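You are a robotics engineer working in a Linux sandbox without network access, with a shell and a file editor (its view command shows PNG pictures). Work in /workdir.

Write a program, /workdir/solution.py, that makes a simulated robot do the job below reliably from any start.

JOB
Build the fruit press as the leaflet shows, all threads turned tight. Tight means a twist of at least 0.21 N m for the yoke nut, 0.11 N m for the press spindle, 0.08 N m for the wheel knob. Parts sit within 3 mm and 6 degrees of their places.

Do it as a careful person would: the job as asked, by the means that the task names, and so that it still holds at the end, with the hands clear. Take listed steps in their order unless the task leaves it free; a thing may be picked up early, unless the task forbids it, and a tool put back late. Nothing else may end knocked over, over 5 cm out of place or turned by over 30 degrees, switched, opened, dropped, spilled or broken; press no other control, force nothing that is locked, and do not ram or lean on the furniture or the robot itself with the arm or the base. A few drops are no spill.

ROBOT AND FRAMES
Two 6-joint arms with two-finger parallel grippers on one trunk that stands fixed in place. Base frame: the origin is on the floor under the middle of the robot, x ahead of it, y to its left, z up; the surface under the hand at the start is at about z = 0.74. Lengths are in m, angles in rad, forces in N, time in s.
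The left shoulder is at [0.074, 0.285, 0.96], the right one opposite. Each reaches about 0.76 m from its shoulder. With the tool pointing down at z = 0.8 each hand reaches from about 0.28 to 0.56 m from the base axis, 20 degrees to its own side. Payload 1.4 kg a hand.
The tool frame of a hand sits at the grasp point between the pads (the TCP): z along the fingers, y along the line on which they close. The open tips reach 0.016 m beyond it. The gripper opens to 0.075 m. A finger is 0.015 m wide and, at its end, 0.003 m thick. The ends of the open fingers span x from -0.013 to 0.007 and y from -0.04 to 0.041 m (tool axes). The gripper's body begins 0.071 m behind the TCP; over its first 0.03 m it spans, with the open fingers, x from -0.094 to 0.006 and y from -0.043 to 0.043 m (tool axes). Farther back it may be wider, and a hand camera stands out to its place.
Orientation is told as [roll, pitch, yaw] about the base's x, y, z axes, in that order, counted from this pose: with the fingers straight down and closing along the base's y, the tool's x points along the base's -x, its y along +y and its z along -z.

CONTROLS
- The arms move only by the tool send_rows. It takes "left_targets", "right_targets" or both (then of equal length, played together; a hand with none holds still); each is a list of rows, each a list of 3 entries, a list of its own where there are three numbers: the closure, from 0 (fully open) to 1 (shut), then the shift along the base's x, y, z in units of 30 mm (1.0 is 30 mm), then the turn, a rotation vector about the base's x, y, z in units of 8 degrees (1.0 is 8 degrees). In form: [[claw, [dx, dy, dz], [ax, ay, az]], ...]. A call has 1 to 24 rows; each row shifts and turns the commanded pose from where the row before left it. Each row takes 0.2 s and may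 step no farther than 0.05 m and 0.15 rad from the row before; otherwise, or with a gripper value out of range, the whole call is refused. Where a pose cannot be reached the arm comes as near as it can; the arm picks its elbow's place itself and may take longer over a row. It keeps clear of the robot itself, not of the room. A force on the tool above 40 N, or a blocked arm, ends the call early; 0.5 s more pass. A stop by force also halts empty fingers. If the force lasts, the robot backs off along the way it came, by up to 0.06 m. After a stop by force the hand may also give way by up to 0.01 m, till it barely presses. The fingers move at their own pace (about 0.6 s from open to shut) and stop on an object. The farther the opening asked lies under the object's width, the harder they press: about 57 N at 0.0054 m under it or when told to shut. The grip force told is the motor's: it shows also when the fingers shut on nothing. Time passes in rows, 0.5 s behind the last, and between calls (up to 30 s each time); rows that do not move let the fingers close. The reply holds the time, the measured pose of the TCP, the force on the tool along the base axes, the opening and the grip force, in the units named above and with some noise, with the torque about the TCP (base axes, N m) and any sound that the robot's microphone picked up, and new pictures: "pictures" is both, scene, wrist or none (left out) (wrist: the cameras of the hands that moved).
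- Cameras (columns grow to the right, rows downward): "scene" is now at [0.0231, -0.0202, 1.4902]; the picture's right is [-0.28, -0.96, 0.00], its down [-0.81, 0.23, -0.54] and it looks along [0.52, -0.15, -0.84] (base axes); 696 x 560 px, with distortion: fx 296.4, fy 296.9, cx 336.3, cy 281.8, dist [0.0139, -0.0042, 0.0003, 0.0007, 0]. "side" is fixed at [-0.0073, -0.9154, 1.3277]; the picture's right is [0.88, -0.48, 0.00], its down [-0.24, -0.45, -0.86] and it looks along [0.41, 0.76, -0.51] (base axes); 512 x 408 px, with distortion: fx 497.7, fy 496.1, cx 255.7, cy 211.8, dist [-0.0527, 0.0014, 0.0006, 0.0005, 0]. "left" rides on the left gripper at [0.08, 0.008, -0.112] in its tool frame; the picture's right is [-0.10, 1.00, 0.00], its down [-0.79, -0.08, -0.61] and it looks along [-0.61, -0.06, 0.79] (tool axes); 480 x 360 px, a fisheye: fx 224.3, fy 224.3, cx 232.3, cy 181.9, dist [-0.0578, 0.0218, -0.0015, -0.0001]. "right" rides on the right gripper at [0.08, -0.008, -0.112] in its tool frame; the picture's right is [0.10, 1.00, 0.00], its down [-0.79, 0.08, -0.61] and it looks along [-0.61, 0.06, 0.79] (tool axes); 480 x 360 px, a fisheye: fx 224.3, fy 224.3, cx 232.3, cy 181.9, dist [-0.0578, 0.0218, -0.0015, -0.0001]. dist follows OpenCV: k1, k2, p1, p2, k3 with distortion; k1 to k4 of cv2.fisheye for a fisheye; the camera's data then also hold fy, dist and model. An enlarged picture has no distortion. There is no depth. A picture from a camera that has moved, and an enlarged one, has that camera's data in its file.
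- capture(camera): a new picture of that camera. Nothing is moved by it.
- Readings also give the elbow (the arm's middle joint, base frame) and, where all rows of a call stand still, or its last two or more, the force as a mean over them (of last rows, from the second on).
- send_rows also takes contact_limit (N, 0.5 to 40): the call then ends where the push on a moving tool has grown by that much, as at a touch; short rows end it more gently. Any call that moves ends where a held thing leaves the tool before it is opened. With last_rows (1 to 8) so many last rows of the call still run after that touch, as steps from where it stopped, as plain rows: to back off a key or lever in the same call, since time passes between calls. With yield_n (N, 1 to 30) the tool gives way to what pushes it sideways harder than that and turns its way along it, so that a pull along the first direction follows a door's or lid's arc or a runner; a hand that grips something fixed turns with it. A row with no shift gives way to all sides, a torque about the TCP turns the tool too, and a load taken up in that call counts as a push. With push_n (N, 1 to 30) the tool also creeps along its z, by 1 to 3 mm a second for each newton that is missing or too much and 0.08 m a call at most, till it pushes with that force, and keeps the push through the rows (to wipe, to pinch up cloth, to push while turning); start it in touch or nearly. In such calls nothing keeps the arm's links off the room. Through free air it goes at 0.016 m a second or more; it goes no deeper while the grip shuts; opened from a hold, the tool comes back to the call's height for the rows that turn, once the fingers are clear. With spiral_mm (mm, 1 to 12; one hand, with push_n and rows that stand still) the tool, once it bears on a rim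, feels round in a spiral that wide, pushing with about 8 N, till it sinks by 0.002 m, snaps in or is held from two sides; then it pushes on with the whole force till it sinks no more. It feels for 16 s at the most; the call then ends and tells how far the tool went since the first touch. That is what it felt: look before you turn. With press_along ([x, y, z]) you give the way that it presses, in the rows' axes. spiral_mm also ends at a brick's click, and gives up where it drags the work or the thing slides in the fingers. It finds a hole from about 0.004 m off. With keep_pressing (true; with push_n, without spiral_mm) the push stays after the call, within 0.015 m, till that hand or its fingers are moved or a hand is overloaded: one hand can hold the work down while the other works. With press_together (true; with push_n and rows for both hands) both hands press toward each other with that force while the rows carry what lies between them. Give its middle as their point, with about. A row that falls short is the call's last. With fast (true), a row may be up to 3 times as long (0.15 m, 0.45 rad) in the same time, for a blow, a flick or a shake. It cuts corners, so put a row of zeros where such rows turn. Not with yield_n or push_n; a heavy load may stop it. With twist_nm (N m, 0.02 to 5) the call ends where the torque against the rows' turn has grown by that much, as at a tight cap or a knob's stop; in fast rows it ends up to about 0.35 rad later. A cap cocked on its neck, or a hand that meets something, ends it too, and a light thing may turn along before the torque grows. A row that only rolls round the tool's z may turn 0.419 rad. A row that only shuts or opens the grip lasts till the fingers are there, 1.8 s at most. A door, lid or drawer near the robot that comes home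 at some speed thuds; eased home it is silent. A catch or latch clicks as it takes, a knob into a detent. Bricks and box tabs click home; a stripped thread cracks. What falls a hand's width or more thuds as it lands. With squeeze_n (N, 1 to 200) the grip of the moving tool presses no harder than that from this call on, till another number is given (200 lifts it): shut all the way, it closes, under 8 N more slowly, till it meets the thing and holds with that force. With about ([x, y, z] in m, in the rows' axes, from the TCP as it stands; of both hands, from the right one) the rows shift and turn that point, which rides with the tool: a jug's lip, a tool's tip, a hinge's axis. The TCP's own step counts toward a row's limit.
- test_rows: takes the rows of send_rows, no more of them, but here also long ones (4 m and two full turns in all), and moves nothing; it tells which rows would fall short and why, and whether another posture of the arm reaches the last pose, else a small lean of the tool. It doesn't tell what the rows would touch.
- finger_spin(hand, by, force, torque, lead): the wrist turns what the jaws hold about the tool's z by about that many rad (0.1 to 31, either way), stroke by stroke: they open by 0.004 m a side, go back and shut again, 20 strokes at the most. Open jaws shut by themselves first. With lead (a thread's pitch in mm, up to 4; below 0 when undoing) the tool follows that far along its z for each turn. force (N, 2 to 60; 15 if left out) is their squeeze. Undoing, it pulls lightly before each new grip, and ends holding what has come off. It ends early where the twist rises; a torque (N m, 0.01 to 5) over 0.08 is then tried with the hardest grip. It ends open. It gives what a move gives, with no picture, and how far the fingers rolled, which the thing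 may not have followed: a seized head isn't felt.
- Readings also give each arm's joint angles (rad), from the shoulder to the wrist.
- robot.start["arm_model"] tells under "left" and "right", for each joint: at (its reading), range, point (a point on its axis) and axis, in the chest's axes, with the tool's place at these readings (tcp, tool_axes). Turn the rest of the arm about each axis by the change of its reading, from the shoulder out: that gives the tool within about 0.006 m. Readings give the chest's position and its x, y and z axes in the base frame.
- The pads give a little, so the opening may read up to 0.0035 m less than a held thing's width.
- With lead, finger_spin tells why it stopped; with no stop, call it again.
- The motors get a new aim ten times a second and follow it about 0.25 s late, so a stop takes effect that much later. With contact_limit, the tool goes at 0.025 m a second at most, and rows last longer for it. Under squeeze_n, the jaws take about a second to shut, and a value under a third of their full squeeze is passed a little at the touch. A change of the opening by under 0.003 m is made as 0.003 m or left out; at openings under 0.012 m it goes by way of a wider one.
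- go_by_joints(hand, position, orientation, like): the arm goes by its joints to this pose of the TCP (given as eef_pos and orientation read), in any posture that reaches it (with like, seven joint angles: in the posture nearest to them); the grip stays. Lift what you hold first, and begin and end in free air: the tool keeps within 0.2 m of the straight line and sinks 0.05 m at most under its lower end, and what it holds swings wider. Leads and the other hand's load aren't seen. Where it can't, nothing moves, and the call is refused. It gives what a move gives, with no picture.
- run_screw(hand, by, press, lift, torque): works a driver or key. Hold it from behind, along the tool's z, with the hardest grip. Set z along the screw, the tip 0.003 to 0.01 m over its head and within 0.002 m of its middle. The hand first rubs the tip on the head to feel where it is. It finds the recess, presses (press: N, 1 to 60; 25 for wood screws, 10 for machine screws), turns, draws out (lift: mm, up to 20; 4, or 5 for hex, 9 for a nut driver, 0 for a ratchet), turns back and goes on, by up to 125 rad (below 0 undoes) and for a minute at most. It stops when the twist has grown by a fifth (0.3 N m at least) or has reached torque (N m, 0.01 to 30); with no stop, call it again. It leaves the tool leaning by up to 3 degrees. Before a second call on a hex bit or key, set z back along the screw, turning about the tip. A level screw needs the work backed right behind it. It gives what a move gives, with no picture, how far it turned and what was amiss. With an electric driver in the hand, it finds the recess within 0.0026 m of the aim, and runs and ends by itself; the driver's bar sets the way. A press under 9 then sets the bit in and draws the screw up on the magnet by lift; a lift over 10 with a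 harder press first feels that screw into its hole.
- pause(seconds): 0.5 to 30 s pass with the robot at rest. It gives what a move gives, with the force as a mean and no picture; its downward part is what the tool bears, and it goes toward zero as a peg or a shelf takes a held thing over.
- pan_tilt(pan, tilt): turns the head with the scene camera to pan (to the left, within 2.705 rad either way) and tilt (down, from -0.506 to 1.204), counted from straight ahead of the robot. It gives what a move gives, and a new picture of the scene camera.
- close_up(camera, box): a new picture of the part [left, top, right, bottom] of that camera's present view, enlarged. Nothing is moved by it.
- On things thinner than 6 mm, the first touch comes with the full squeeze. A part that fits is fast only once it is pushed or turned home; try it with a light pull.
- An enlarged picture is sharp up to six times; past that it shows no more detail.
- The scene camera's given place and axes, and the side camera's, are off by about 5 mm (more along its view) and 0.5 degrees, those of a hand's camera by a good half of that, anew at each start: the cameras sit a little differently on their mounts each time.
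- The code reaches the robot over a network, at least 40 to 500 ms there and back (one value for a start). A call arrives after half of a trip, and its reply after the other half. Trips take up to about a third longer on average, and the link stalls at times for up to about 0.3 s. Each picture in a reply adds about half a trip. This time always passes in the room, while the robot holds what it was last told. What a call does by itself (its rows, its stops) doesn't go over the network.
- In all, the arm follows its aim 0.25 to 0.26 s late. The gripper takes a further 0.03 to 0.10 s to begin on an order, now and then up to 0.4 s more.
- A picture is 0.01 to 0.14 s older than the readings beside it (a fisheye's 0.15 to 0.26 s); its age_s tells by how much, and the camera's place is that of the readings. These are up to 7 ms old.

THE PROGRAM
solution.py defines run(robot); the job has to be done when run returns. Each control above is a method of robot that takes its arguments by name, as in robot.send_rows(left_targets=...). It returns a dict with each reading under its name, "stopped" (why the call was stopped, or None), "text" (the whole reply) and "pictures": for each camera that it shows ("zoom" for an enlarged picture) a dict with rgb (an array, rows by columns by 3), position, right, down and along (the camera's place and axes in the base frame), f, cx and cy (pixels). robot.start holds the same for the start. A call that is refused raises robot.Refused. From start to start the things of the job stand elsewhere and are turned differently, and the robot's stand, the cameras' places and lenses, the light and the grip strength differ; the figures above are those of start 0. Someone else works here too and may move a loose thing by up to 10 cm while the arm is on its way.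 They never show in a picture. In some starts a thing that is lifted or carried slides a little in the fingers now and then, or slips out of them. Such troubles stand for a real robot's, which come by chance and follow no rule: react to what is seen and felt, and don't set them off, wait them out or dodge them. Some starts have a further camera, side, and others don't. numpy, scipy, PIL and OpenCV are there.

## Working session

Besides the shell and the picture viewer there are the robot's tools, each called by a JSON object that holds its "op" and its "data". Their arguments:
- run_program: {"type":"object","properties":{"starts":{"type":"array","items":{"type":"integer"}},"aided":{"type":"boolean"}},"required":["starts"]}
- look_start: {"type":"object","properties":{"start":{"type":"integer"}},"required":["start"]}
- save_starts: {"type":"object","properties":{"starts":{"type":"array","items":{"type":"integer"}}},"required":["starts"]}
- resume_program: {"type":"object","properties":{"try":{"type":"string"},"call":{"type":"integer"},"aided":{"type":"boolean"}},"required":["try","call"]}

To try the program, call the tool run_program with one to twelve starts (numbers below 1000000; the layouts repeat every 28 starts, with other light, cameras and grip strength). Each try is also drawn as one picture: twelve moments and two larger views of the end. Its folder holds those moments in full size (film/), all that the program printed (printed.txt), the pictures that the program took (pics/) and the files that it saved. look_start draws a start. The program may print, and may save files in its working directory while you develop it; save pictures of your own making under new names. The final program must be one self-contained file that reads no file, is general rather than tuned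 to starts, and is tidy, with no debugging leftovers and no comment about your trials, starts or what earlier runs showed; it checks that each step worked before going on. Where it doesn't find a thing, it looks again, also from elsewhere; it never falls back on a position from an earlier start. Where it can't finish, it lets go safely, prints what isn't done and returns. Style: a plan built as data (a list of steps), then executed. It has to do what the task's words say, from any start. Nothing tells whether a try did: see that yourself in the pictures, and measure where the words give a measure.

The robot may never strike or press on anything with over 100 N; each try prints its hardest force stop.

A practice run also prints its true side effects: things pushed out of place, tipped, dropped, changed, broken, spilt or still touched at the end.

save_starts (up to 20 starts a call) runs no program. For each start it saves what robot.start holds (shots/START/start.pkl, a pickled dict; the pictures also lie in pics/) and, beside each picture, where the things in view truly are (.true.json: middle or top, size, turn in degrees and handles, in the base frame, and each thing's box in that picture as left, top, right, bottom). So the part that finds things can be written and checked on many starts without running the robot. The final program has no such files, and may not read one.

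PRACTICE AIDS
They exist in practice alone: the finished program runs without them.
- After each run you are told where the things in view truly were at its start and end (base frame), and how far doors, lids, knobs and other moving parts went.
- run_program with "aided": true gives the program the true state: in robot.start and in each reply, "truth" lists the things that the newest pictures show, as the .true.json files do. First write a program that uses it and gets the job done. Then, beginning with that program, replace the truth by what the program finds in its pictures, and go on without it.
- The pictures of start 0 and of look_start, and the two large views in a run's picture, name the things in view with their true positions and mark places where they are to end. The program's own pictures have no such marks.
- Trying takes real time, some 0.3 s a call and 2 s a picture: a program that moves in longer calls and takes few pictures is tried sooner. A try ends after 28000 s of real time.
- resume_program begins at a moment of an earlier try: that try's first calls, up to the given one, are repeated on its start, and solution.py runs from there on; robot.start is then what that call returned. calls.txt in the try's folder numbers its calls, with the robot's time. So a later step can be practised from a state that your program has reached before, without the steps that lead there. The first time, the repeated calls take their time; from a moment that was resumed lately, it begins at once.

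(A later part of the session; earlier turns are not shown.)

{"op": "run_program", "data": {"starts": [0,2,7,12]}}

```text
start 0: the program ran to its end; ended at 1744 s after 764 calls; force stops 0; side effects: none; picture: runs/033_start0/film.png
truly, at the start (base frame, m): press base middle [0.521, -0.126, 0.826], turned -106.0 degrees; sieve base middle [0.468, 0.095, 0.749], turned 91.0 degrees; beech stave middle [0.324, -0.293, 0.786], turned -19.0 degrees; beech stave middle [0.306, -0.345, 0.786], turned -19.0 degrees; beech stave middle [0.289, -0.397, 0.786], turned -19.0 degrees; beech stave middle [0.271, -0.449, 0.786], turned -19.0 degrees; beech stave middle [0.254, -0.501, 0.786], turned -19.0 degrees; beech stave middle [0.377, -0.311, 0.786], turned -19.0 degrees; beech stave middle [0.359, -0.363, 0.786], turned -19.0 degrees; beech stave middle [0.342, -0.415, 0.786], turned -19.0 degrees; beech stave middle [0.324, -0.467, 0.786], turned -19.0 degrees; beech stave middle [0.307, -0.519, 0.786], turned -19.0 degrees; top hoop middle [0.692, 0.064, 0.747], turned -122.0 degrees; press block middle [0.55, -0.335, 0.782], turned -47.0 degrees; thrust cap middle [0.349, -0.192, 0.748], turned -121.0 degrees; press yoke middle [0.438, -0.398, 0.752], turned -99.0 degrees
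truly, at the end (base frame, m): press base middle [0.407, -0.147, 0.826], turned -108.0 degrees; sieve base middle [0.419, -0.152, 0.771], turned -108.0 degrees; beech stave middle [0.37, -0.152, 0.803], turned 180.0 degrees; beech stave middle [0.379, -0.124, 0.803], turned -36.0 degrees; beech stave middle [0.459, -0.182, 0.803], turned 144.0 degrees; beech stave middle [0.404, -0.2, 0.803], turned 72.0 degrees; beech stave middle [0.404, -0.105, 0.803], turned 108.0 degrees; beech stave middle [0.434, -0.2, 0.803], turned 108.0 degrees; beech stave middle [0.46, -0.123, 0.803], turned -144.0 degrees; beech stave middle [0.379, -0.182, 0.803], turned -144.0 degrees; beech stave middle [0.435, -0.105, 0.803], turned 72.0 degrees; beech stave middle [0.469, -0.152, 0.803], turned 0.0 degrees; top hoop middle [0.421, -0.153, 0.836], turned -144.0 degrees; press block middle [0.419, -0.152, 0.807], turned -31.0 degrees; thrust cap middle [0.418, -0.153, 0.844], turned -104.0 degrees; press yoke middle [0.418, -0.151, 0.894], turned 72.0 degrees
[]

start 2: the program ran to its end; ended at 506 s after 286 calls; force stops 0; side effects: fp hoop is still touched; picture: runs/033_start2/film.png
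truly, at the start (base frame, m): press base middle [0.446, -0.197, 0.826], turned -91.0 degrees; sieve base middle [0.41, 0.061, 0.749], turned -99.0 degrees; beech stave middle [0.225, -0.325, 0.786], turned -19.0 degrees; beech stave middle [0.207, -0.377, 0.786], turned -19.0 degrees; beech stave middle [0.189, -0.429, 0.786], turned -19.0 degrees; beech stave middle [0.171, -0.481, 0.786], turned -19.0 degrees; beech stave middle [0.153, -0.533, 0.786], turned -19.0 degrees; beech stave middle [0.277, -0.343, 0.786], turned -19.0 degrees; beech stave middle [0.26, -0.395, 0.786], turned -19.0 degrees; beech stave middle [0.242, -0.447, 0.786], turned -19.0 degrees; beech stave middle [0.224, -0.499, 0.786], turned -19.0 degrees; beech stave middle [0.206, -0.551, 0.786], turned -19.0 degrees; top hoop middle [0.598, 0.056, 0.747], turned 101.0 degrees; press block middle [0.489, -0.438, 0.782], turned -177.0 degrees; thrust cap middle [0.255, -0.255, 0.748], turned -90.0 degrees; press yoke middle [0.321, -0.468, 0.752], turned -97.0 degrees
truly, at the end (base frame, m): press base middle [0.428, -0.201, 0.826], turned -91.0 degrees; sieve base middle [0.44, -0.199, 0.771], turned -55.0 degrees; beech stave middle [0.393, -0.215, 0.803], turned 17.0 degrees; beech stave middle [0.441, -0.15, 0.803], turned 89.0 degrees; beech stave middle [0.411, -0.158, 0.803], turned 125.0 degrees; beech stave middle [0.488, -0.216, 0.803], turned 162.0 degrees; beech stave middle [0.41, -0.24, 0.803], turned 54.0 degrees; beech stave middle [0.47, -0.24, 0.803], turned -54.0 degrees; beech stave middle [0.47, -0.159, 0.803], turned 53.0 degrees; beech stave middle [0.439, -0.249, 0.803], turned 89.0 degrees; beech stave middle [0.393, -0.184, 0.803], turned 161.0 degrees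; beech stave middle [0.488, -0.185, 0.803], turned 17.0 degrees; top hoop middle [0.6, 0.056, 0.747], turned 102.0 degrees; press block middle [0.489, -0.438, 0.782], turned -177.0 degrees; thrust cap middle [0.255, -0.255, 0.748], turned -90.0 degrees; press yoke middle [0.321, -0.468, 0.752], turned -97.0 degrees
[286] lib.Failed: the right arm finds no clear way
['set the hoop over the staves', 'lower the block into the basket', 'set the cap on the block', 'lay the yoke on the posts', 'screw the two nuts tight', 'screw the spindle down tight', 'set the wheel on the spindle', 'screw the knob tight']

start 7: the program ran to its end; ended at 181 s after 120 calls; force stops 0; side effects: none; picture: runs/033_start7/film.png
truly, at the start (base frame, m): press base middle [0.524, -0.081, 0.826], turned -98.0 degrees; sieve base middle [0.509, 0.2, 0.749], turned -124.0 degrees; beech stave middle [0.331, -0.247, 0.786], turned -19.0 degrees; beech stave middle [0.313, -0.299, 0.786], turned -19.0 degrees; beech stave middle [0.295, -0.351, 0.786], turned -19.0 degrees; beech stave middle [0.277, -0.403, 0.786], turned -19.0 degrees; beech stave middle [0.258, -0.454, 0.786], turned -19.0 degrees; beech stave middle [0.384, -0.265, 0.786], turned -19.0 degrees; beech stave middle [0.366, -0.317, 0.786], turned -19.0 degrees; beech stave middle [0.348, -0.369, 0.786], turned -19.0 degrees; beech stave middle [0.329, -0.421, 0.786], turned -19.0 degrees; beech stave middle [0.311, -0.473, 0.786], turned -19.0 degrees; top hoop middle [0.715, 0.176, 0.747], turned -75.0 degrees; press block middle [0.595, -0.315, 0.782], turned -37.0 degrees; thrust cap middle [0.385, 0.098, 0.748], turned -94.0 degrees; press yoke middle [0.423, -0.322, 0.752], turned -109.0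 degrees
truly, at the end (base frame, m): press base middle [0.387, -0.086, 0.826], turned -100.0 degrees; sieve base middle [0.509, 0.2, 0.749], turned -124.0 degrees; beech stave middle [0.331, -0.247, 0.786], turned -19.0 degrees; beech stave middle [0.313, -0.299, 0.786], turned -19.0 degrees; beech stave middle [0.295, -0.351, 0.786], turned -19.0 degrees; beech stave middle [0.277, -0.403, 0.786], turned -19.0 degrees; beech stave middle [0.258, -0.454, 0.786], turned -19.0 degrees; beech stave middle [0.384, -0.265, 0.786], turned -19.0 degrees; beech stave middle [0.366, -0.317, 0.786], turned -19.0 degrees; beech stave middle [0.348, -0.369, 0.786], turned -19.0 degrees; beech stave middle [0.329, -0.421, 0.786], turned -19.0 degrees; beech stave middle [0.311, -0.473, 0.786], turned -19.0 degrees; top hoop middle [0.715, 0.176, 0.747], turned -75.0 degrees; press block middle [0.595, -0.315, 0.782], turned -37.0 degrees; thrust cap middle [0.385, 0.098, 0.748], turned -94.0 degrees; press yoke middle [0.423, -0.322, 0.752], turned -109.0 degrees
[118] lib.Failed: no hand gets at the rim of the press base
['stand the base where the hands reach over it', 'lay the sieve in the dish', 'stand the ten staves in the pockets', 'set the hoop over the staves', 'lower the block into the basket', 'set the cap on the block', 'lay the yoke on the posts', 'screw the two nuts tight', 'screw the spindle down tight', 'set the wheel on the spindle', 'screw the knob tight']

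start 12: the program ran to its end; ended at 1641 s after 796 calls; force stops 0; side effects: none; picture: runs/033_start12/film.png
truly, at the start (base frame, m): press base middle [0.466, 0.152, 0.826], turned -51.0 degrees; sieve base middle [0.261, 0.312, 0.749], turned -73.0 degrees; beech stave middle [0.446, -0.133, 0.786], turned 36.0 degrees; beech stave middle [0.478, -0.178, 0.786], turned 36.0 degrees; beech stave middle [0.51, -0.223, 0.786], turned 36.0 degrees; beech stave middle [0.542, -0.267, 0.786], turned 36.0 degrees; beech stave middle [0.574, -0.312, 0.786], turned 36.0 degrees; beech stave middle [0.492, -0.101, 0.786], turned 36.0 degrees; beech stave middle [0.524, -0.145, 0.786], turned 36.0 degrees; beech stave middle [0.556, -0.19, 0.786], turned 36.0 degrees; beech stave middle [0.588, -0.235, 0.786], turned 36.0 degrees; beech stave middle [0.62, -0.28, 0.786], turned 36.0 degrees; top hoop middle [0.417, 0.341, 0.747], turned -64.0 degrees; press block middle [0.658, 0.036, 0.782], turned -59.0 degrees; thrust cap middle [0.4, -0.025, 0.748], turned -52.0 degrees; press yoke middle [0.576, -0.141, 0.752], turned -53.0 degrees
truly, at the end (base frame, m): press base middle [0.349, 0.049, 0.826], turned -45.0 degrees; sieve base middle [0.357, 0.058, 0.771], turned -45.0 degrees; beech stave middle [0.312, 0.036, 0.803], turned -153.0 degrees; beech stave middle [0.322, 0.093, 0.803], turned 135.0 degrees; beech stave middle [0.365, 0.009, 0.803], turned 99.0 degrees; beech stave middle [0.406, 0.051, 0.803], turned 171.0 degrees; beech stave middle [0.349, 0.108, 0.803], turned 99.0 degrees; beech stave middle [0.392, 0.024, 0.803], turned 135.0 degrees; beech stave middle [0.334, 0.014, 0.803], turned 63.0 degrees; beech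 stave middle [0.308, 0.067, 0.803], turned 171.0 degrees; beech stave middle [0.402, 0.081, 0.803], turned -154.0 degrees; beech stave middle [0.379, 0.103, 0.803], turned 64.0 degrees; top hoop middle [0.358, 0.059, 0.836], turned -117.0 degrees; press block middle [0.358, 0.059, 0.807], turned -32.0 degrees; thrust cap middle [0.358, 0.059, 0.844], turned -6.0 degrees; press yoke middle [0.357, 0.058, 0.894], turned -45.0 degrees
[]
```

```bash
cd /workdir; python3 dev/sm.py runs/033_start7 | cut -c1-170; python3 dev/sm.py runs/033_start2 | cut -c1-170 | tail -32
```

```text
== runs/033_start7
13 first nut right 0/0 10/10 1.1 >table @6 put@25 calls 12+9 looks 7 (0.2 1.2 0.0 0.0 0.0 -0.0)
34 second nut right 0/0 10/10 1.1 >table @33 put@41 calls 7+10 looks 4 (0.1 1.5 0.0 0.0 0.0 -0.0)
51 knob right 0/0 10/10 1.1 >table @50 put@58 calls 7+9 looks 4 (-2.8 0.7 0.0 0.0 0.0 -0.0)
  67 PULL (-160.0 -3.7 0.0)
  97 PULL (-26.6 -13.9 0.0)
  118 NOTE mishap no hand gets at the rim of the press base
  118 NOTE mishap no hand gets at the rim of the press base
  118 NOTE mishap no hand gets at the rim of the press base
  118 NOTE mishap no hand gets at the rim of the press base
  118 NOTE mishap no hand gets at the rim of the press base
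  118 NOTE mishap no hand gets at the rim of the press base
  !lib.Failed: no hand gets at the rim of the press base
== runs/033_start2
  13 PULL (-28.4 -9.7 0.0)
37 sieve right 0/0 10/10 1.2 @36 put@45 calls 8+12 looks 5 (0.9 0.8 -0.2 -0.1 -0.3 0.2)
57 stave 10 right 0/0 10/10 1.3 @56 put@64 calls 7+11 looks 5 (0.2 0.2 0.1 -0.1 -0.1 0.2)
75 stave 5 right 0/0 10/10 1.5 @74 put@81 calls 6+12 looks 5 (-0.2 0.2 -0.2 0.1 0.5 -0.1)
93 stave 9 right 0/0 10/10 1.5 @92 put@101 calls 8+11 looks 5 (0.3 0.3 -0.0 -0.3 -0.3 0.5)
112 stave 4 left 60/60 10/10 13.7 @111 put@131 calls 19+12 looks 9 (0.1 -0.1 -0.2 1.1 -0.1 0.1)
143 stave 8 right 10/10 10/10 1.6 @142 put@151 calls 8+12 looks 5 (0.2 0.1 0.3 -0.4 -0.3 1.5)
163 stave 3 right 0/0 10/10 20.0 >table @162 put@171 calls 8+9 looks 5 (0.1 -0.2 0.0 0.0 0.0 -0.9)
180 stave 3 right 20/20 10/10 2.4 @179 put@186 calls 6+12 looks 5 (0.3 -0.2 0.1 -0.6 -0.1 -0.5)
198 stave 7 right 10/10 10/10 1.6 @197 put@206 calls 8+14 looks 5 (-0.1 0.1 -0.1 -0.3 -0.3 -0.1)
220 stave 2 right 10/10 10/10 1.9 @219 put@227 calls 7+13 looks 5 (0.1 -0.0 -0.0 -0.0 -0.1 -0.4)
240 stave 6 right 0/0 10/10 2.1 @239 put@246 calls 6+12 looks 5 (0.0 0.1 0.1 -0.2 -0.5 0.6)
258 stave 1 right 30/30 10/10 4.1 @257 put@265 calls 7+13 looks 6 (0.8 0.0 0.2 -1.0 -0.7 1.2)
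278 hoop right 20/20 10/10 5.8 @277
  286 TEXT None right hand out of reach, approached as far as the arm can: row 4 (row 4: joint 6 at its end (1 is at the shoulder); shor
  286 NOTE mishap the right arm falls short
286 hoop right 40/40 10/10 6.7 @286
  286 NOTE mishap the right arm finds no clear way
286 hoop left 40/40 10/10 7.4 @286
  286 NOTE mishap the right arm finds no clear way
286 hoop right 40/40 10/10 7.8 @286
  286 NOTE mishap the right arm finds no clear way
286 hoop left 0/0 10/10 9.4 >table @286
  286 NOTE mishap the right arm finds no clear way
286 hoop left 10/10 10/10 8.0 >table @286
  286 NOTE mishap the right arm finds no clear way
286 hoop left 40/40 10/10 7.1 @286
  !lib.Failed: the right arm finds no clear way
```

View /workdir/runs/033_start2/film.png

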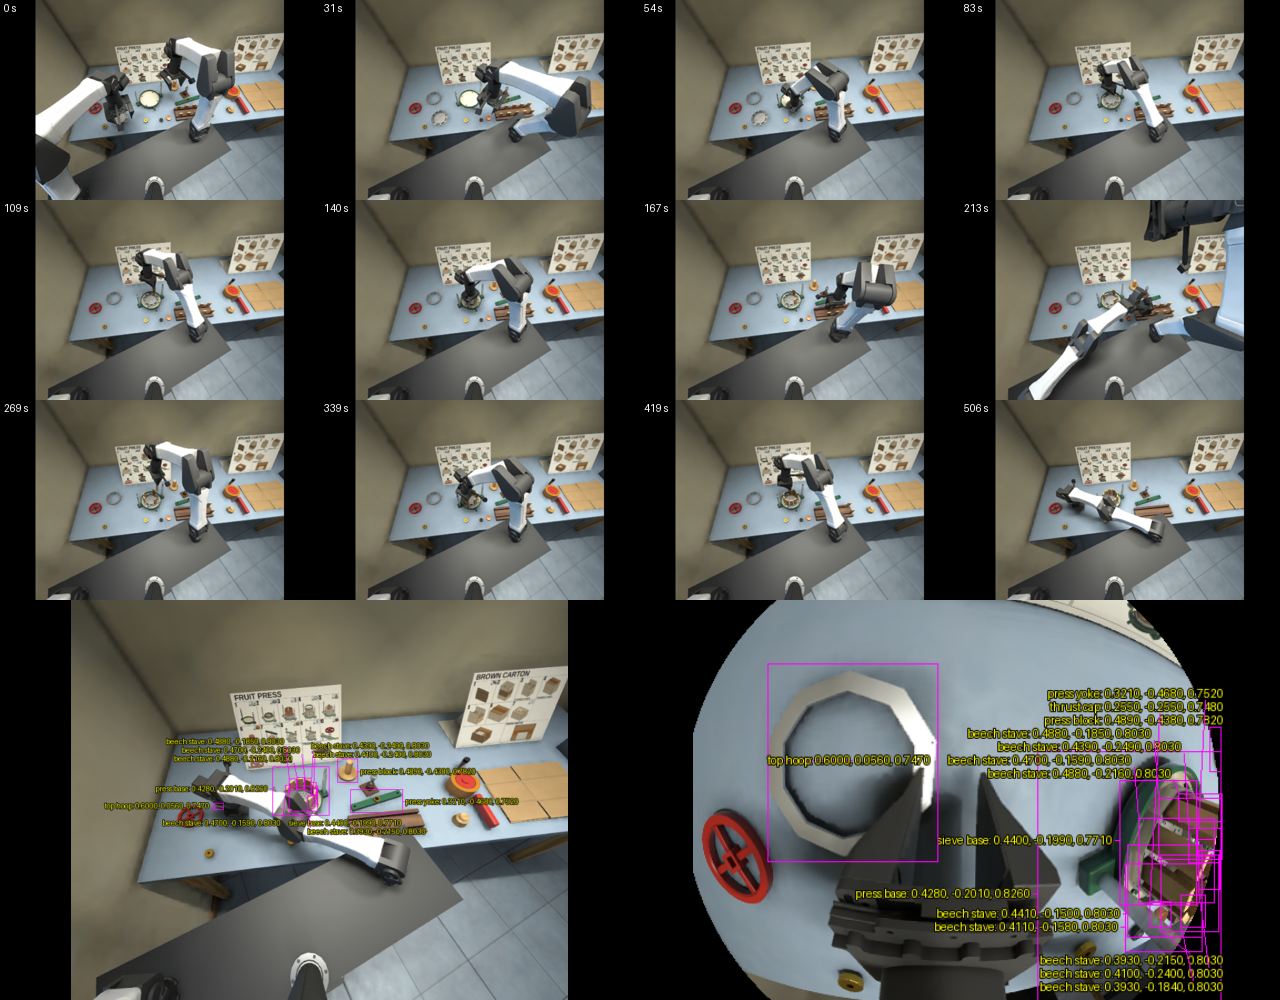

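```bash
cd /workdir; export OMP_NUM_THREADS=1 OPENBLAS_NUM_THREADS=1; awk -F'[][]' '($2>=277 && $2<=286)' runs/033_start2/log.txt | cut -c1-330 | head -24; grep STATE runs/033_start7/log.txt | tail -1;  awk -F'[][]' '($2>=97 && $2<=118)' runs/033_start7/log.txt | cut -c1-150 | tail -22 | head -12; grep "STATE carry" runs/033_start2/log.txt | sed -n '5,8p'
```

```text
[277]  r rows7 z137 lag (1.1 -1.2 1.8) (0.0 -0.8 0.3) F (-0 0 -1) M (0.03 -0.04 0.00) w28.0
[278]  LOOK r corr (-0.2 0.7 0.1) (0.0 -0.0 0.1) sieve:1132/68/64(0.5 -0.4 -0.1) base:573/75/62(0.3 -0.3 0.0) 1:185/82/63(0.1 0.3 0.1) block:269/90/85 0.5s
[278] PLACED stave 1 (0.8 0.0 0.2 -1.0 -0.7 1.2)
[278] STEP set the hoop over the staves
[278] CARRY hoop right tilt 20/20 gaps 10/10 cost 5.8 to sieve (0 0 67)
[278] STATE carry 9a2d39757261 call 277 t 490.9
[280]  r rows33 z52 lag (4.3 -1.1 6.1) (0.2 -0.5 -0.4) F (-3 -4 -0) M (0.02 0.00 -0.04) w33.0
[281]  LOOK r corr (-5.4 -6.4 -11.1) (-1.1 1.8 -0.3) wheel:358/19/11 hoop:337/24/19 sieve:322/40/30 base:295/41/34 0.3s
[282]  LOOK r corr (0.4 0.4 0.7) (0.1 -0.1 0.0) hoop:605/25/20(0.0 0.0 0.0) wheel:210/12/10 0.2s
[283]  LOOK r corr (-1.0 -2.1 -3.0) (-0.9 0.0 -0.0) hoop:659/81/72(6.2 3.2 0.0) wheel:223/22/18 0.2s
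[284]  r rows6 z21 lag (-14.5 -13.6 -20.1) (-5.4 2.8 0.4) F (-3 0 10) M (0.22 -0.04 -0.01) w33.1
[285]  r rows8 z15 lag (-12.2 -14.2 -26.1) (-6.4 1.6 0.3) F (-6 0 18) M (0.35 0.00 -0.01) w33.2
[286] TEXT None right hand out of reach, approached as far as the arm can: row 4 (row 4: joint 6 at its end (1 is at the shoulder); short by 0.019 m and 0.052 rad)
[286] NOTE mishap the right arm falls short
[286] STATE recover 29e4b7f52d42 call 286 t 505.9
[286] CARRY hoop right tilt 40/40 gaps 10/10 cost 6.7 to sieve (0 0 67)
[286] STATE carry 29e4b7f52d42 call 286 t 505.9
[286] NOTE mishap the right arm finds no clear way
[286] STATE recover 29e4b7f52d42 call 286 t 505.9
[286] CARRY hoop left tilt 40/40 gaps 10/10 cost 7.4 to sieve (0 0 67)
[286] STATE carry 29e4b7f52d42 call 286 t 505.9
[286] NOTE mishap the right arm finds no clear way
[286] STATE recover 29e4b7f52d42 call 286 t 505.9
[286] CARRY hoop right tilt 40/40 gaps 10/10 cost 7.8 to sieve (0 0 67)
[120] STATE end 88cdf140361b call 120 t 181.4
[110]  r rows2 z41 lag (12.6 7.6 0.0) (2.0 -2.5 0.3) F (11 5 -7) M (-0.07 0.22 0.04) w3.6
[111]  r rows2 z41 lag (12.4 8.0 0.2) (1.9 -2.4 0.3) F (13 5 -7) M (-0.06 0.22 0.00) w3.6
[112]  r rows2 z41 lag (9.9 7.4 0.1) (1.6 -1.9 -0.0) F (13 5 -7) M (0.00 0.15 0.04) w3.6
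[113]  r rows2 z40 lag (4.4 5.1 -0.3) (1.2 -1.1 0.1) F (13 7 -7) M (-0.04 0.12 0.08) w3.6
[114]  r rows2 z40 lag (1.9 4.4 -0.4) (1.2 -0.4 0.2) F (13 8 -6) M (-0.04 0.04 0.07) w3.4
[115]  r rows3 z42 lag (6.0 4.2 1.2) (0.7 -1.1 0.0) F (1 -0 -3) M (0.08 0.28 0.06) w3.4
[116]  r rows1 z41 lag (6.6 4.3 1.1) (0.8 -1.3 0.1) F (0 1 1) M (-0.01 0.01 0.01) w24.4
[117]  r rows5 z67 lag (2.2 1.5 3.2) (0.3 -0.5 -0.3) F (-0 -0 -1) M (0.02 -0.03 0.03) w24.4
[118]  LOOK r corr (-0.0 0.1 0.1) (0.1 0.0 0.1) base:1200/74/67(6.6 3.5 0.0) sieve:182/55/32 cap:82/87/83 0.3s
[118] NOTE mishap no hand gets at the rim of the press base
[118] STATE recover acabb7b52057 call 117 t 171.8
[118] NOTE mishap no hand gets at the rim of the press base
[112] STATE carry 710d0be4f021 call 111 t 185.1
[143] STATE carry dc47a34dc108 call 142 t 245.5
[163] STATE carry 724a2dd4ecd8 call 162 t 283.2
[180] STATE carry b61911372da7 call 179 t 311.9
```

```bash
cd /workdir; python3 dev/sm.py runs/033_start0 runs/033_start12 | grep -v "torque grew" | cut -c1-150
```

```text
== runs/033_start0
10 thrust cap right 0/0 10/10 1.1 >table @6 put@22 calls 12+9 looks 7 (-0.0 1.1 0.0 0.0 0.0 0.0)
31 knob right 0/0 10/10 1.1 >table @30 put@38 calls 7+9 looks 4 (-1.5 0.7 0.0 0.0 0.0 -0.0)
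  47 PULL (-116.1 -30.3 0.0)
  69 TEXT stopped in row 2 (right hand): the arm was blocked; the commanded pose is now the measured one stopped in row 2 (right hand):
  74 PULL (-38.0 -12.5 0.0)
94 sieve right 0/0 10/10 2.1 @93 put@101 calls 7+12 looks 5 (-0.4 1.1 -0.4 0.1 0.1 0.2)
113 stave 10 right 0/0 10/10 1.7 @112 put@120 calls 7+11 looks 5 (-0.2 0.2 0.1 -0.1 -0.2 2.1)
131 stave 5 right 0/0 10/10 1.8 @130 put@138 calls 7+12 looks 5 (0.4 -0.1 -0.3 -0.1 -0.4 0.4)
150 stave 9 right 0/0 10/10 1.6 @149 put@156 calls 6+11 looks 5 (0.0 -0.2 0.1 -0.0 -0.3 1.1)
167 stave 4 right 10/10 10/10 1.6 @166 put@175 calls 8+12 looks 5 (-1.7 -0.2 0.0 0.2 1.3 0.2)
187 stave 8 right 0/0 10/10 1.8 @186 put@194 calls 7+13 looks 5 (0.8 0.0 -0.1 -0.3 -0.4 -1.2)
207 stave 3 right 10/10 10/10 1.9 @206 put@214 calls 7+13 looks 5 (0.1 0.0 -0.0 0.0 0.1 -0.3)
227 stave 7 right 10/10 10/10 1.9 @226 put@234 calls 7+12 looks 5 (0.3 -0.2 0.1 -0.6 -0.1 -0.6)
246 stave 2 right 10/10 10/10 1.6 @245 put@253 calls 7+12 looks 5 (-0.0 0.0 0.2 -0.5 -0.3 1.2)
265 stave 6 right 10/10 10/10 2.1 @264 put@271 calls 6+13 looks 5 (0.3 0.1 -0.2 -0.0 -0.0 0.8)
284 stave 1 right 20/20 10/10 2.5 @283 put@289 calls 5+12 looks 5 (-0.1 0.0 0.1 -0.6 -0.1 -0.0)
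301 hoop left 50/50 10/10 9.3 @300 put@316 calls 15+12 looks 8 (1.1 -0.2 -0.1 -0.9 -1.3 0.1)
328 press block right 10/9 10/10 1.9 @327 put@336 calls 8+12 looks 5 (-0.4 0.1 -0.4 -0.4 -0.7 0.0)
348 thrust cap right 0/0 10/10 1.2 @347 put@354 calls 6+11 looks 5 (-0.2 -0.1 0.3 0.2 1.0 -0.0)
365 yoke right 0/0 10/10 1.7 @364 put@372 calls 7+15 looks 5 (-0.3 0.3 -1.1 0.2 0.3 0.3)
387 first nut right 0/0 10/10 1.5 @386 put@393
  403 NOTE caught True screw@403
  432 SCREWED first nut True calls 6+43 looks 5 (-0.1 -0.5 -0.1 -0.7 -0.3 -17.4)
436 second nut left 0/0 10/10 8.1 >table @435 put@443 calls 7+9 looks 4 (1.3 1.6 0.0 0.0 0.0 0.0)
452 second nut right 10/10 10/10 4.0 @451 put@460
  461 TEXT stopped in row 4 (right hand): the held thing left the tool; the commanded pose is now the measured one stopped in row 4 (rig
  462 NOTE mishap the right arm stopped in row 4 (right hand): the held thing left the tool; the commanded pose is now the measured one
  465 MISSING None ['second nut']
  473 FOUND second nut (398 79 748) tilt 0 None
  473 NOTE still missing []
473 second nut right 10/10 10/10 3.8 @466
  476 NOTE side second nut same ['154/11/4', '225/9/3']
  477 NOTE side second nut same ['154/17/3', '226/10/3']
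  478 NOTE side second nut same ['76/18/12', '113/11/8']
  478 NOTE mishap the second nut is not where it was
  478 MISSING second nut []
  487 FOUND second nut (450 57 748) tilt 0 None
  487 NOTE still missing []
487 second nut right 10/10 10/10 4.8 @480
  490 NOTE side second nut FLIPPED ['153/60/53', '226/57/53'] calls 3+0 looks 2 (50.5 102.5 -142.6 175.0 -42.0 -0.0)
490 second nut left 50/40 10/10 29.5 >table @488
  495 NOTE side second nut same ['315/72/70', '315/72/70'] put@498
  520 NOTE mishap the second nut does not go all the way down
  524 MISSING None ['second nut']
  536 FOUND second nut (487 236 754) tilt 90 None
  536 NOTE still missing []
536 second nut left 40/50 10/10 15.8 >table @534
  539 NOTE side second nut same ['147/47/42', '147/47/42'] put@542
  552 NOTE side second nut same ['284/74/72', '284/74/72'] calls 6+10 looks 4 (6.6 1.2 0.0 0.0 0.0 0.0)
552 second nut right 10/10 10/10 4.5 @551
  558 NOTE side second nut same ['154/67/60', '226/39/34'] put@562
  572 NOTE caught True screw@572
  616 SCREWED second nut True calls 10+58 looks 5 (0.0 0.4 0.0 -0.4 -1.1 -14.2)
620 spindle right 10/10 10/10 4.6 @619 calls 4+0 looks 3 (-288.4 -199.1 -105.1 -0.6 -0.3 -73.3)
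624 spindle right 11/10 10/10 4.5 @621 put@632 screw@641
  670 SCREWED spindle True calls 8+42 looks 5 (-0.4 -0.1 1.4 -0.3 -0.2 0.7)
674 hand wheel left 40/40 10/10 7.8 @673 put@681 calls 7+15 looks 6 (0.2 -0.3 0.2 0.0 0.1 -0.1)
696 knob right 10/10 10/10 3.3 @695 put@703
  713 NOTE caught True screw@713
  758 SCREWED knob True calls 7+59 looks 5 (0.1 -0.3 1.7 0.8 0.1 -10.1)
== runs/033_start12
  38 FOUND hand wheel (166 492 746) tilt 0 None
38 thrust cap left 0/0 10/10 1.3 >table @36 put@44 calls 6+10 looks 4 (0.7 0.1 0.0 0.0 0.0 0.0)
54 first nut left 0/0 10/10 1.4 >table @53 put@62 calls 8+9 looks 4 (3.0 0.3 0.0 0.0 0.0 0.0)
  71 PULL (-131.0 -108.3 0.0)
  95 PULL (-87.2 -67.1 0.0)
  114 PULL (-55.2 -43.1 0.0)
  134 PULL (-31.0 -25.3 0.0)
154 sieve left 0/0 10/10 1.2 @153 put@162 calls 8+12 looks 6 (-0.3 0.9 -0.4 -0.1 -0.1 -0.1)
174 stave 10 right 10/10 10/10 1.8 @173 put@182 calls 8+11 looks 5 (-0.3 -0.0 -0.0 -0.4 0.3 0.7)
193 stave 5 right 10/10 10/10 1.7 @192 put@200 calls 7+13 looks 5 (0.1 -0.1 -0.1 -0.0 -0.5 -0.5)
213 stave 9 right 10/10 10/10 2.4 @212 put@219 calls 6+12 looks 5 (0.1 0.1 -0.1 0.1 0.4 0.7)
231 stave 4 right 10/10 10/6 2.1 @230 put@238 calls 7+11 looks 5 (-0.2 0.2 0.2 -0.6 -0.4 0.9)
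249 stave 8 right 20/20 10/10 3.0 @248 put@256 calls 7+13 looks 5 (1.0 0.2 0.1 -0.3 -0.9 -0.7)
269 stave 3 right 20/20 10/10 2.5 @268 put@277 calls 8+24 looks 7 (0.8 -0.0 0.1 -0.7 -0.3 0.3)
301 stave 7 right 30/30 10/10 5.1 @300 put@309 calls 8+13 looks 6 (-0.1 -0.0 -0.1 -0.3 0.1 0.3)
322 stave 2 right 20/20 10/10 2.9 @321 put@329 calls 7+27 looks 7 (-0.6 0.1 -0.0 -0.3 0.5 0.1)
356 stave 6 right 40/40 10/10 8.6 @355 put@364 calls 8+12 looks 5 (-0.1 0.2 0.1 -0.9 -0.6 1.0)
376 stave 1 right 20/20 10/10 3.9 @375 put@385 calls 9+13 looks 5 (-0.4 -0.0 -0.0 -0.7 0.3 -0.4)
398 hoop left 0/0 10/10 1.2 @397 put@405 calls 7+12 looks 5 (0.4 0.7 0.5 0.3 -0.0 0.1)
417 press block left 50/50 10/10 9.4 @416 put@423 calls 6+13 looks 5 (2.3 -0.4 -0.4 -0.6 -1.8 0.0)
436 thrust cap left 0/2 10/10 1.3 @435 put@444 calls 8+14 looks 5 (0.2 0.3 0.1 1.3 0.1 0.0)
458 yoke right 40/40 10/10 14.9 >table @457 put@465 calls 7+9 looks 4 (3.8 5.3 0.0 0.0 0.0 0.7)
474 yoke left 10/10 10/10 1.5 @473 put@483 calls 9+9 looks 4 (0.1 -0.3 -0.4 -0.6 0.1 0.3)
492 first nut left 0/0 10/10 1.7 @491 put@499
  509 NOTE caught True screw@509
  538 SCREWED first nut True calls 7+43 looks 6 (-0.0 0.4 -0.6 1.1 0.3 -40.1)
542 second nut left 20/20 10/10 5.3 @541 put@551
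  563 NOTE caught True screw@563
  616 SCREWED second nut True calls 9+69 looks 6 (-0.1 0.2 -0.6 -0.7 0.4 -8.1)
620 spindle right 60/60 10/10 25.5 @619 calls 6+0 looks 3 (297.1 -224.5 -105.4 0.1 0.4 49.0)
626 spindle right 50/50 10/10 21.3 @623 put@635 calls 9+12 looks 5 (0.1 0.2 17.8 0.4 0.1 -0.8) screw@653
  685 SCREWED spindle True
689 hand wheel left 0/0 10/10 6.6 >table @688 put@698 calls 9+9 looks 5 (1.3 0.5 0.0 0.0 0.0 0.1)
707 hand wheel left 10/10 10/10 2.4 @706 put@714 calls 7+15 looks 7 (0.4 0.2 1.0 -0.4 0.0 0.8)
729 knob left 10/10 10/10 4.2 @728 put@738
  749 NOTE caught True screw@749
  790 SCREWED knob True calls 9+56 looks 6 (0.2 0.0 2.5 0.8 1.2 -4.1)
```

```bash
cd /workdir; ls; ls src dev | head -100; wc -l src/*.py; cat solution.py | head -60
```

```text
dev
mont.py
pics
runs
shots
solution.py
src
start0
states
v
worlds
dev:
O0.pkl
__pycache__
allplan.sh
allsurvey.sh
ba.py
ba1.pkl
c1.py
c2.py
cam.py
crop.py
d1.py
d2.py
d3.py
d4.py
dims.py
drop.py
e1.py
e1_0.pkl
e1_1.pkl
e1_2.pkl
e1_3.pkl
e2.py
e3.py
e4.py
e_.py
ed.py
f1.py
f2.py
f3.py
fd.py
g1.py
g2.py
h1.py
kin.py
lib.py
log.txt
lt.py
mont_path.py
ov
ov.py
p1.py
p2.py
p3.py
q1.py
q2.py
q3.py
q4.py
q5.py
q6.py
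q7.py
q8.py
q9.py
refit.py
s1.py
s2.py
shapes_p.py
sm.py
sol_full.py
t1.py
t2.py
t3.py
tmpq.py
truthw.py
w1.py
wrap.py
xscrew.py
xscrew2.py
zoom.py

src:
a_geometry.py
b_solids.py
c_parts.py
d_vision.py
e_survey.py
f_world.py
g_head.py
h_arm.py
i_planner.py
j_job.py
k_plan.py
   177 src/a_geometry.py
   194 src/b_solids.py
   133 src/c_parts.py
   290 src/d_vision.py
   106 src/e_survey.py
   385 src/f_world.py
    63 src/g_head.py
   295 src/h_arm.py
   394 src/i_planner.py
   495 src/j_job.py
    55 src/k_plan.py
  2587 total
import sys
sys.path.insert(0,'/workdir/dev')
from drop import *
def run(robot):
    try:
        job,_=begin(robot); plan=make_plan(job.world)
        try:
            for step in plan: job.do(step)
        except Exception: crash()
        job.retire(); save('end'); print([s.text for s in plan if job.left(s)])
    except Exception: crash()
```

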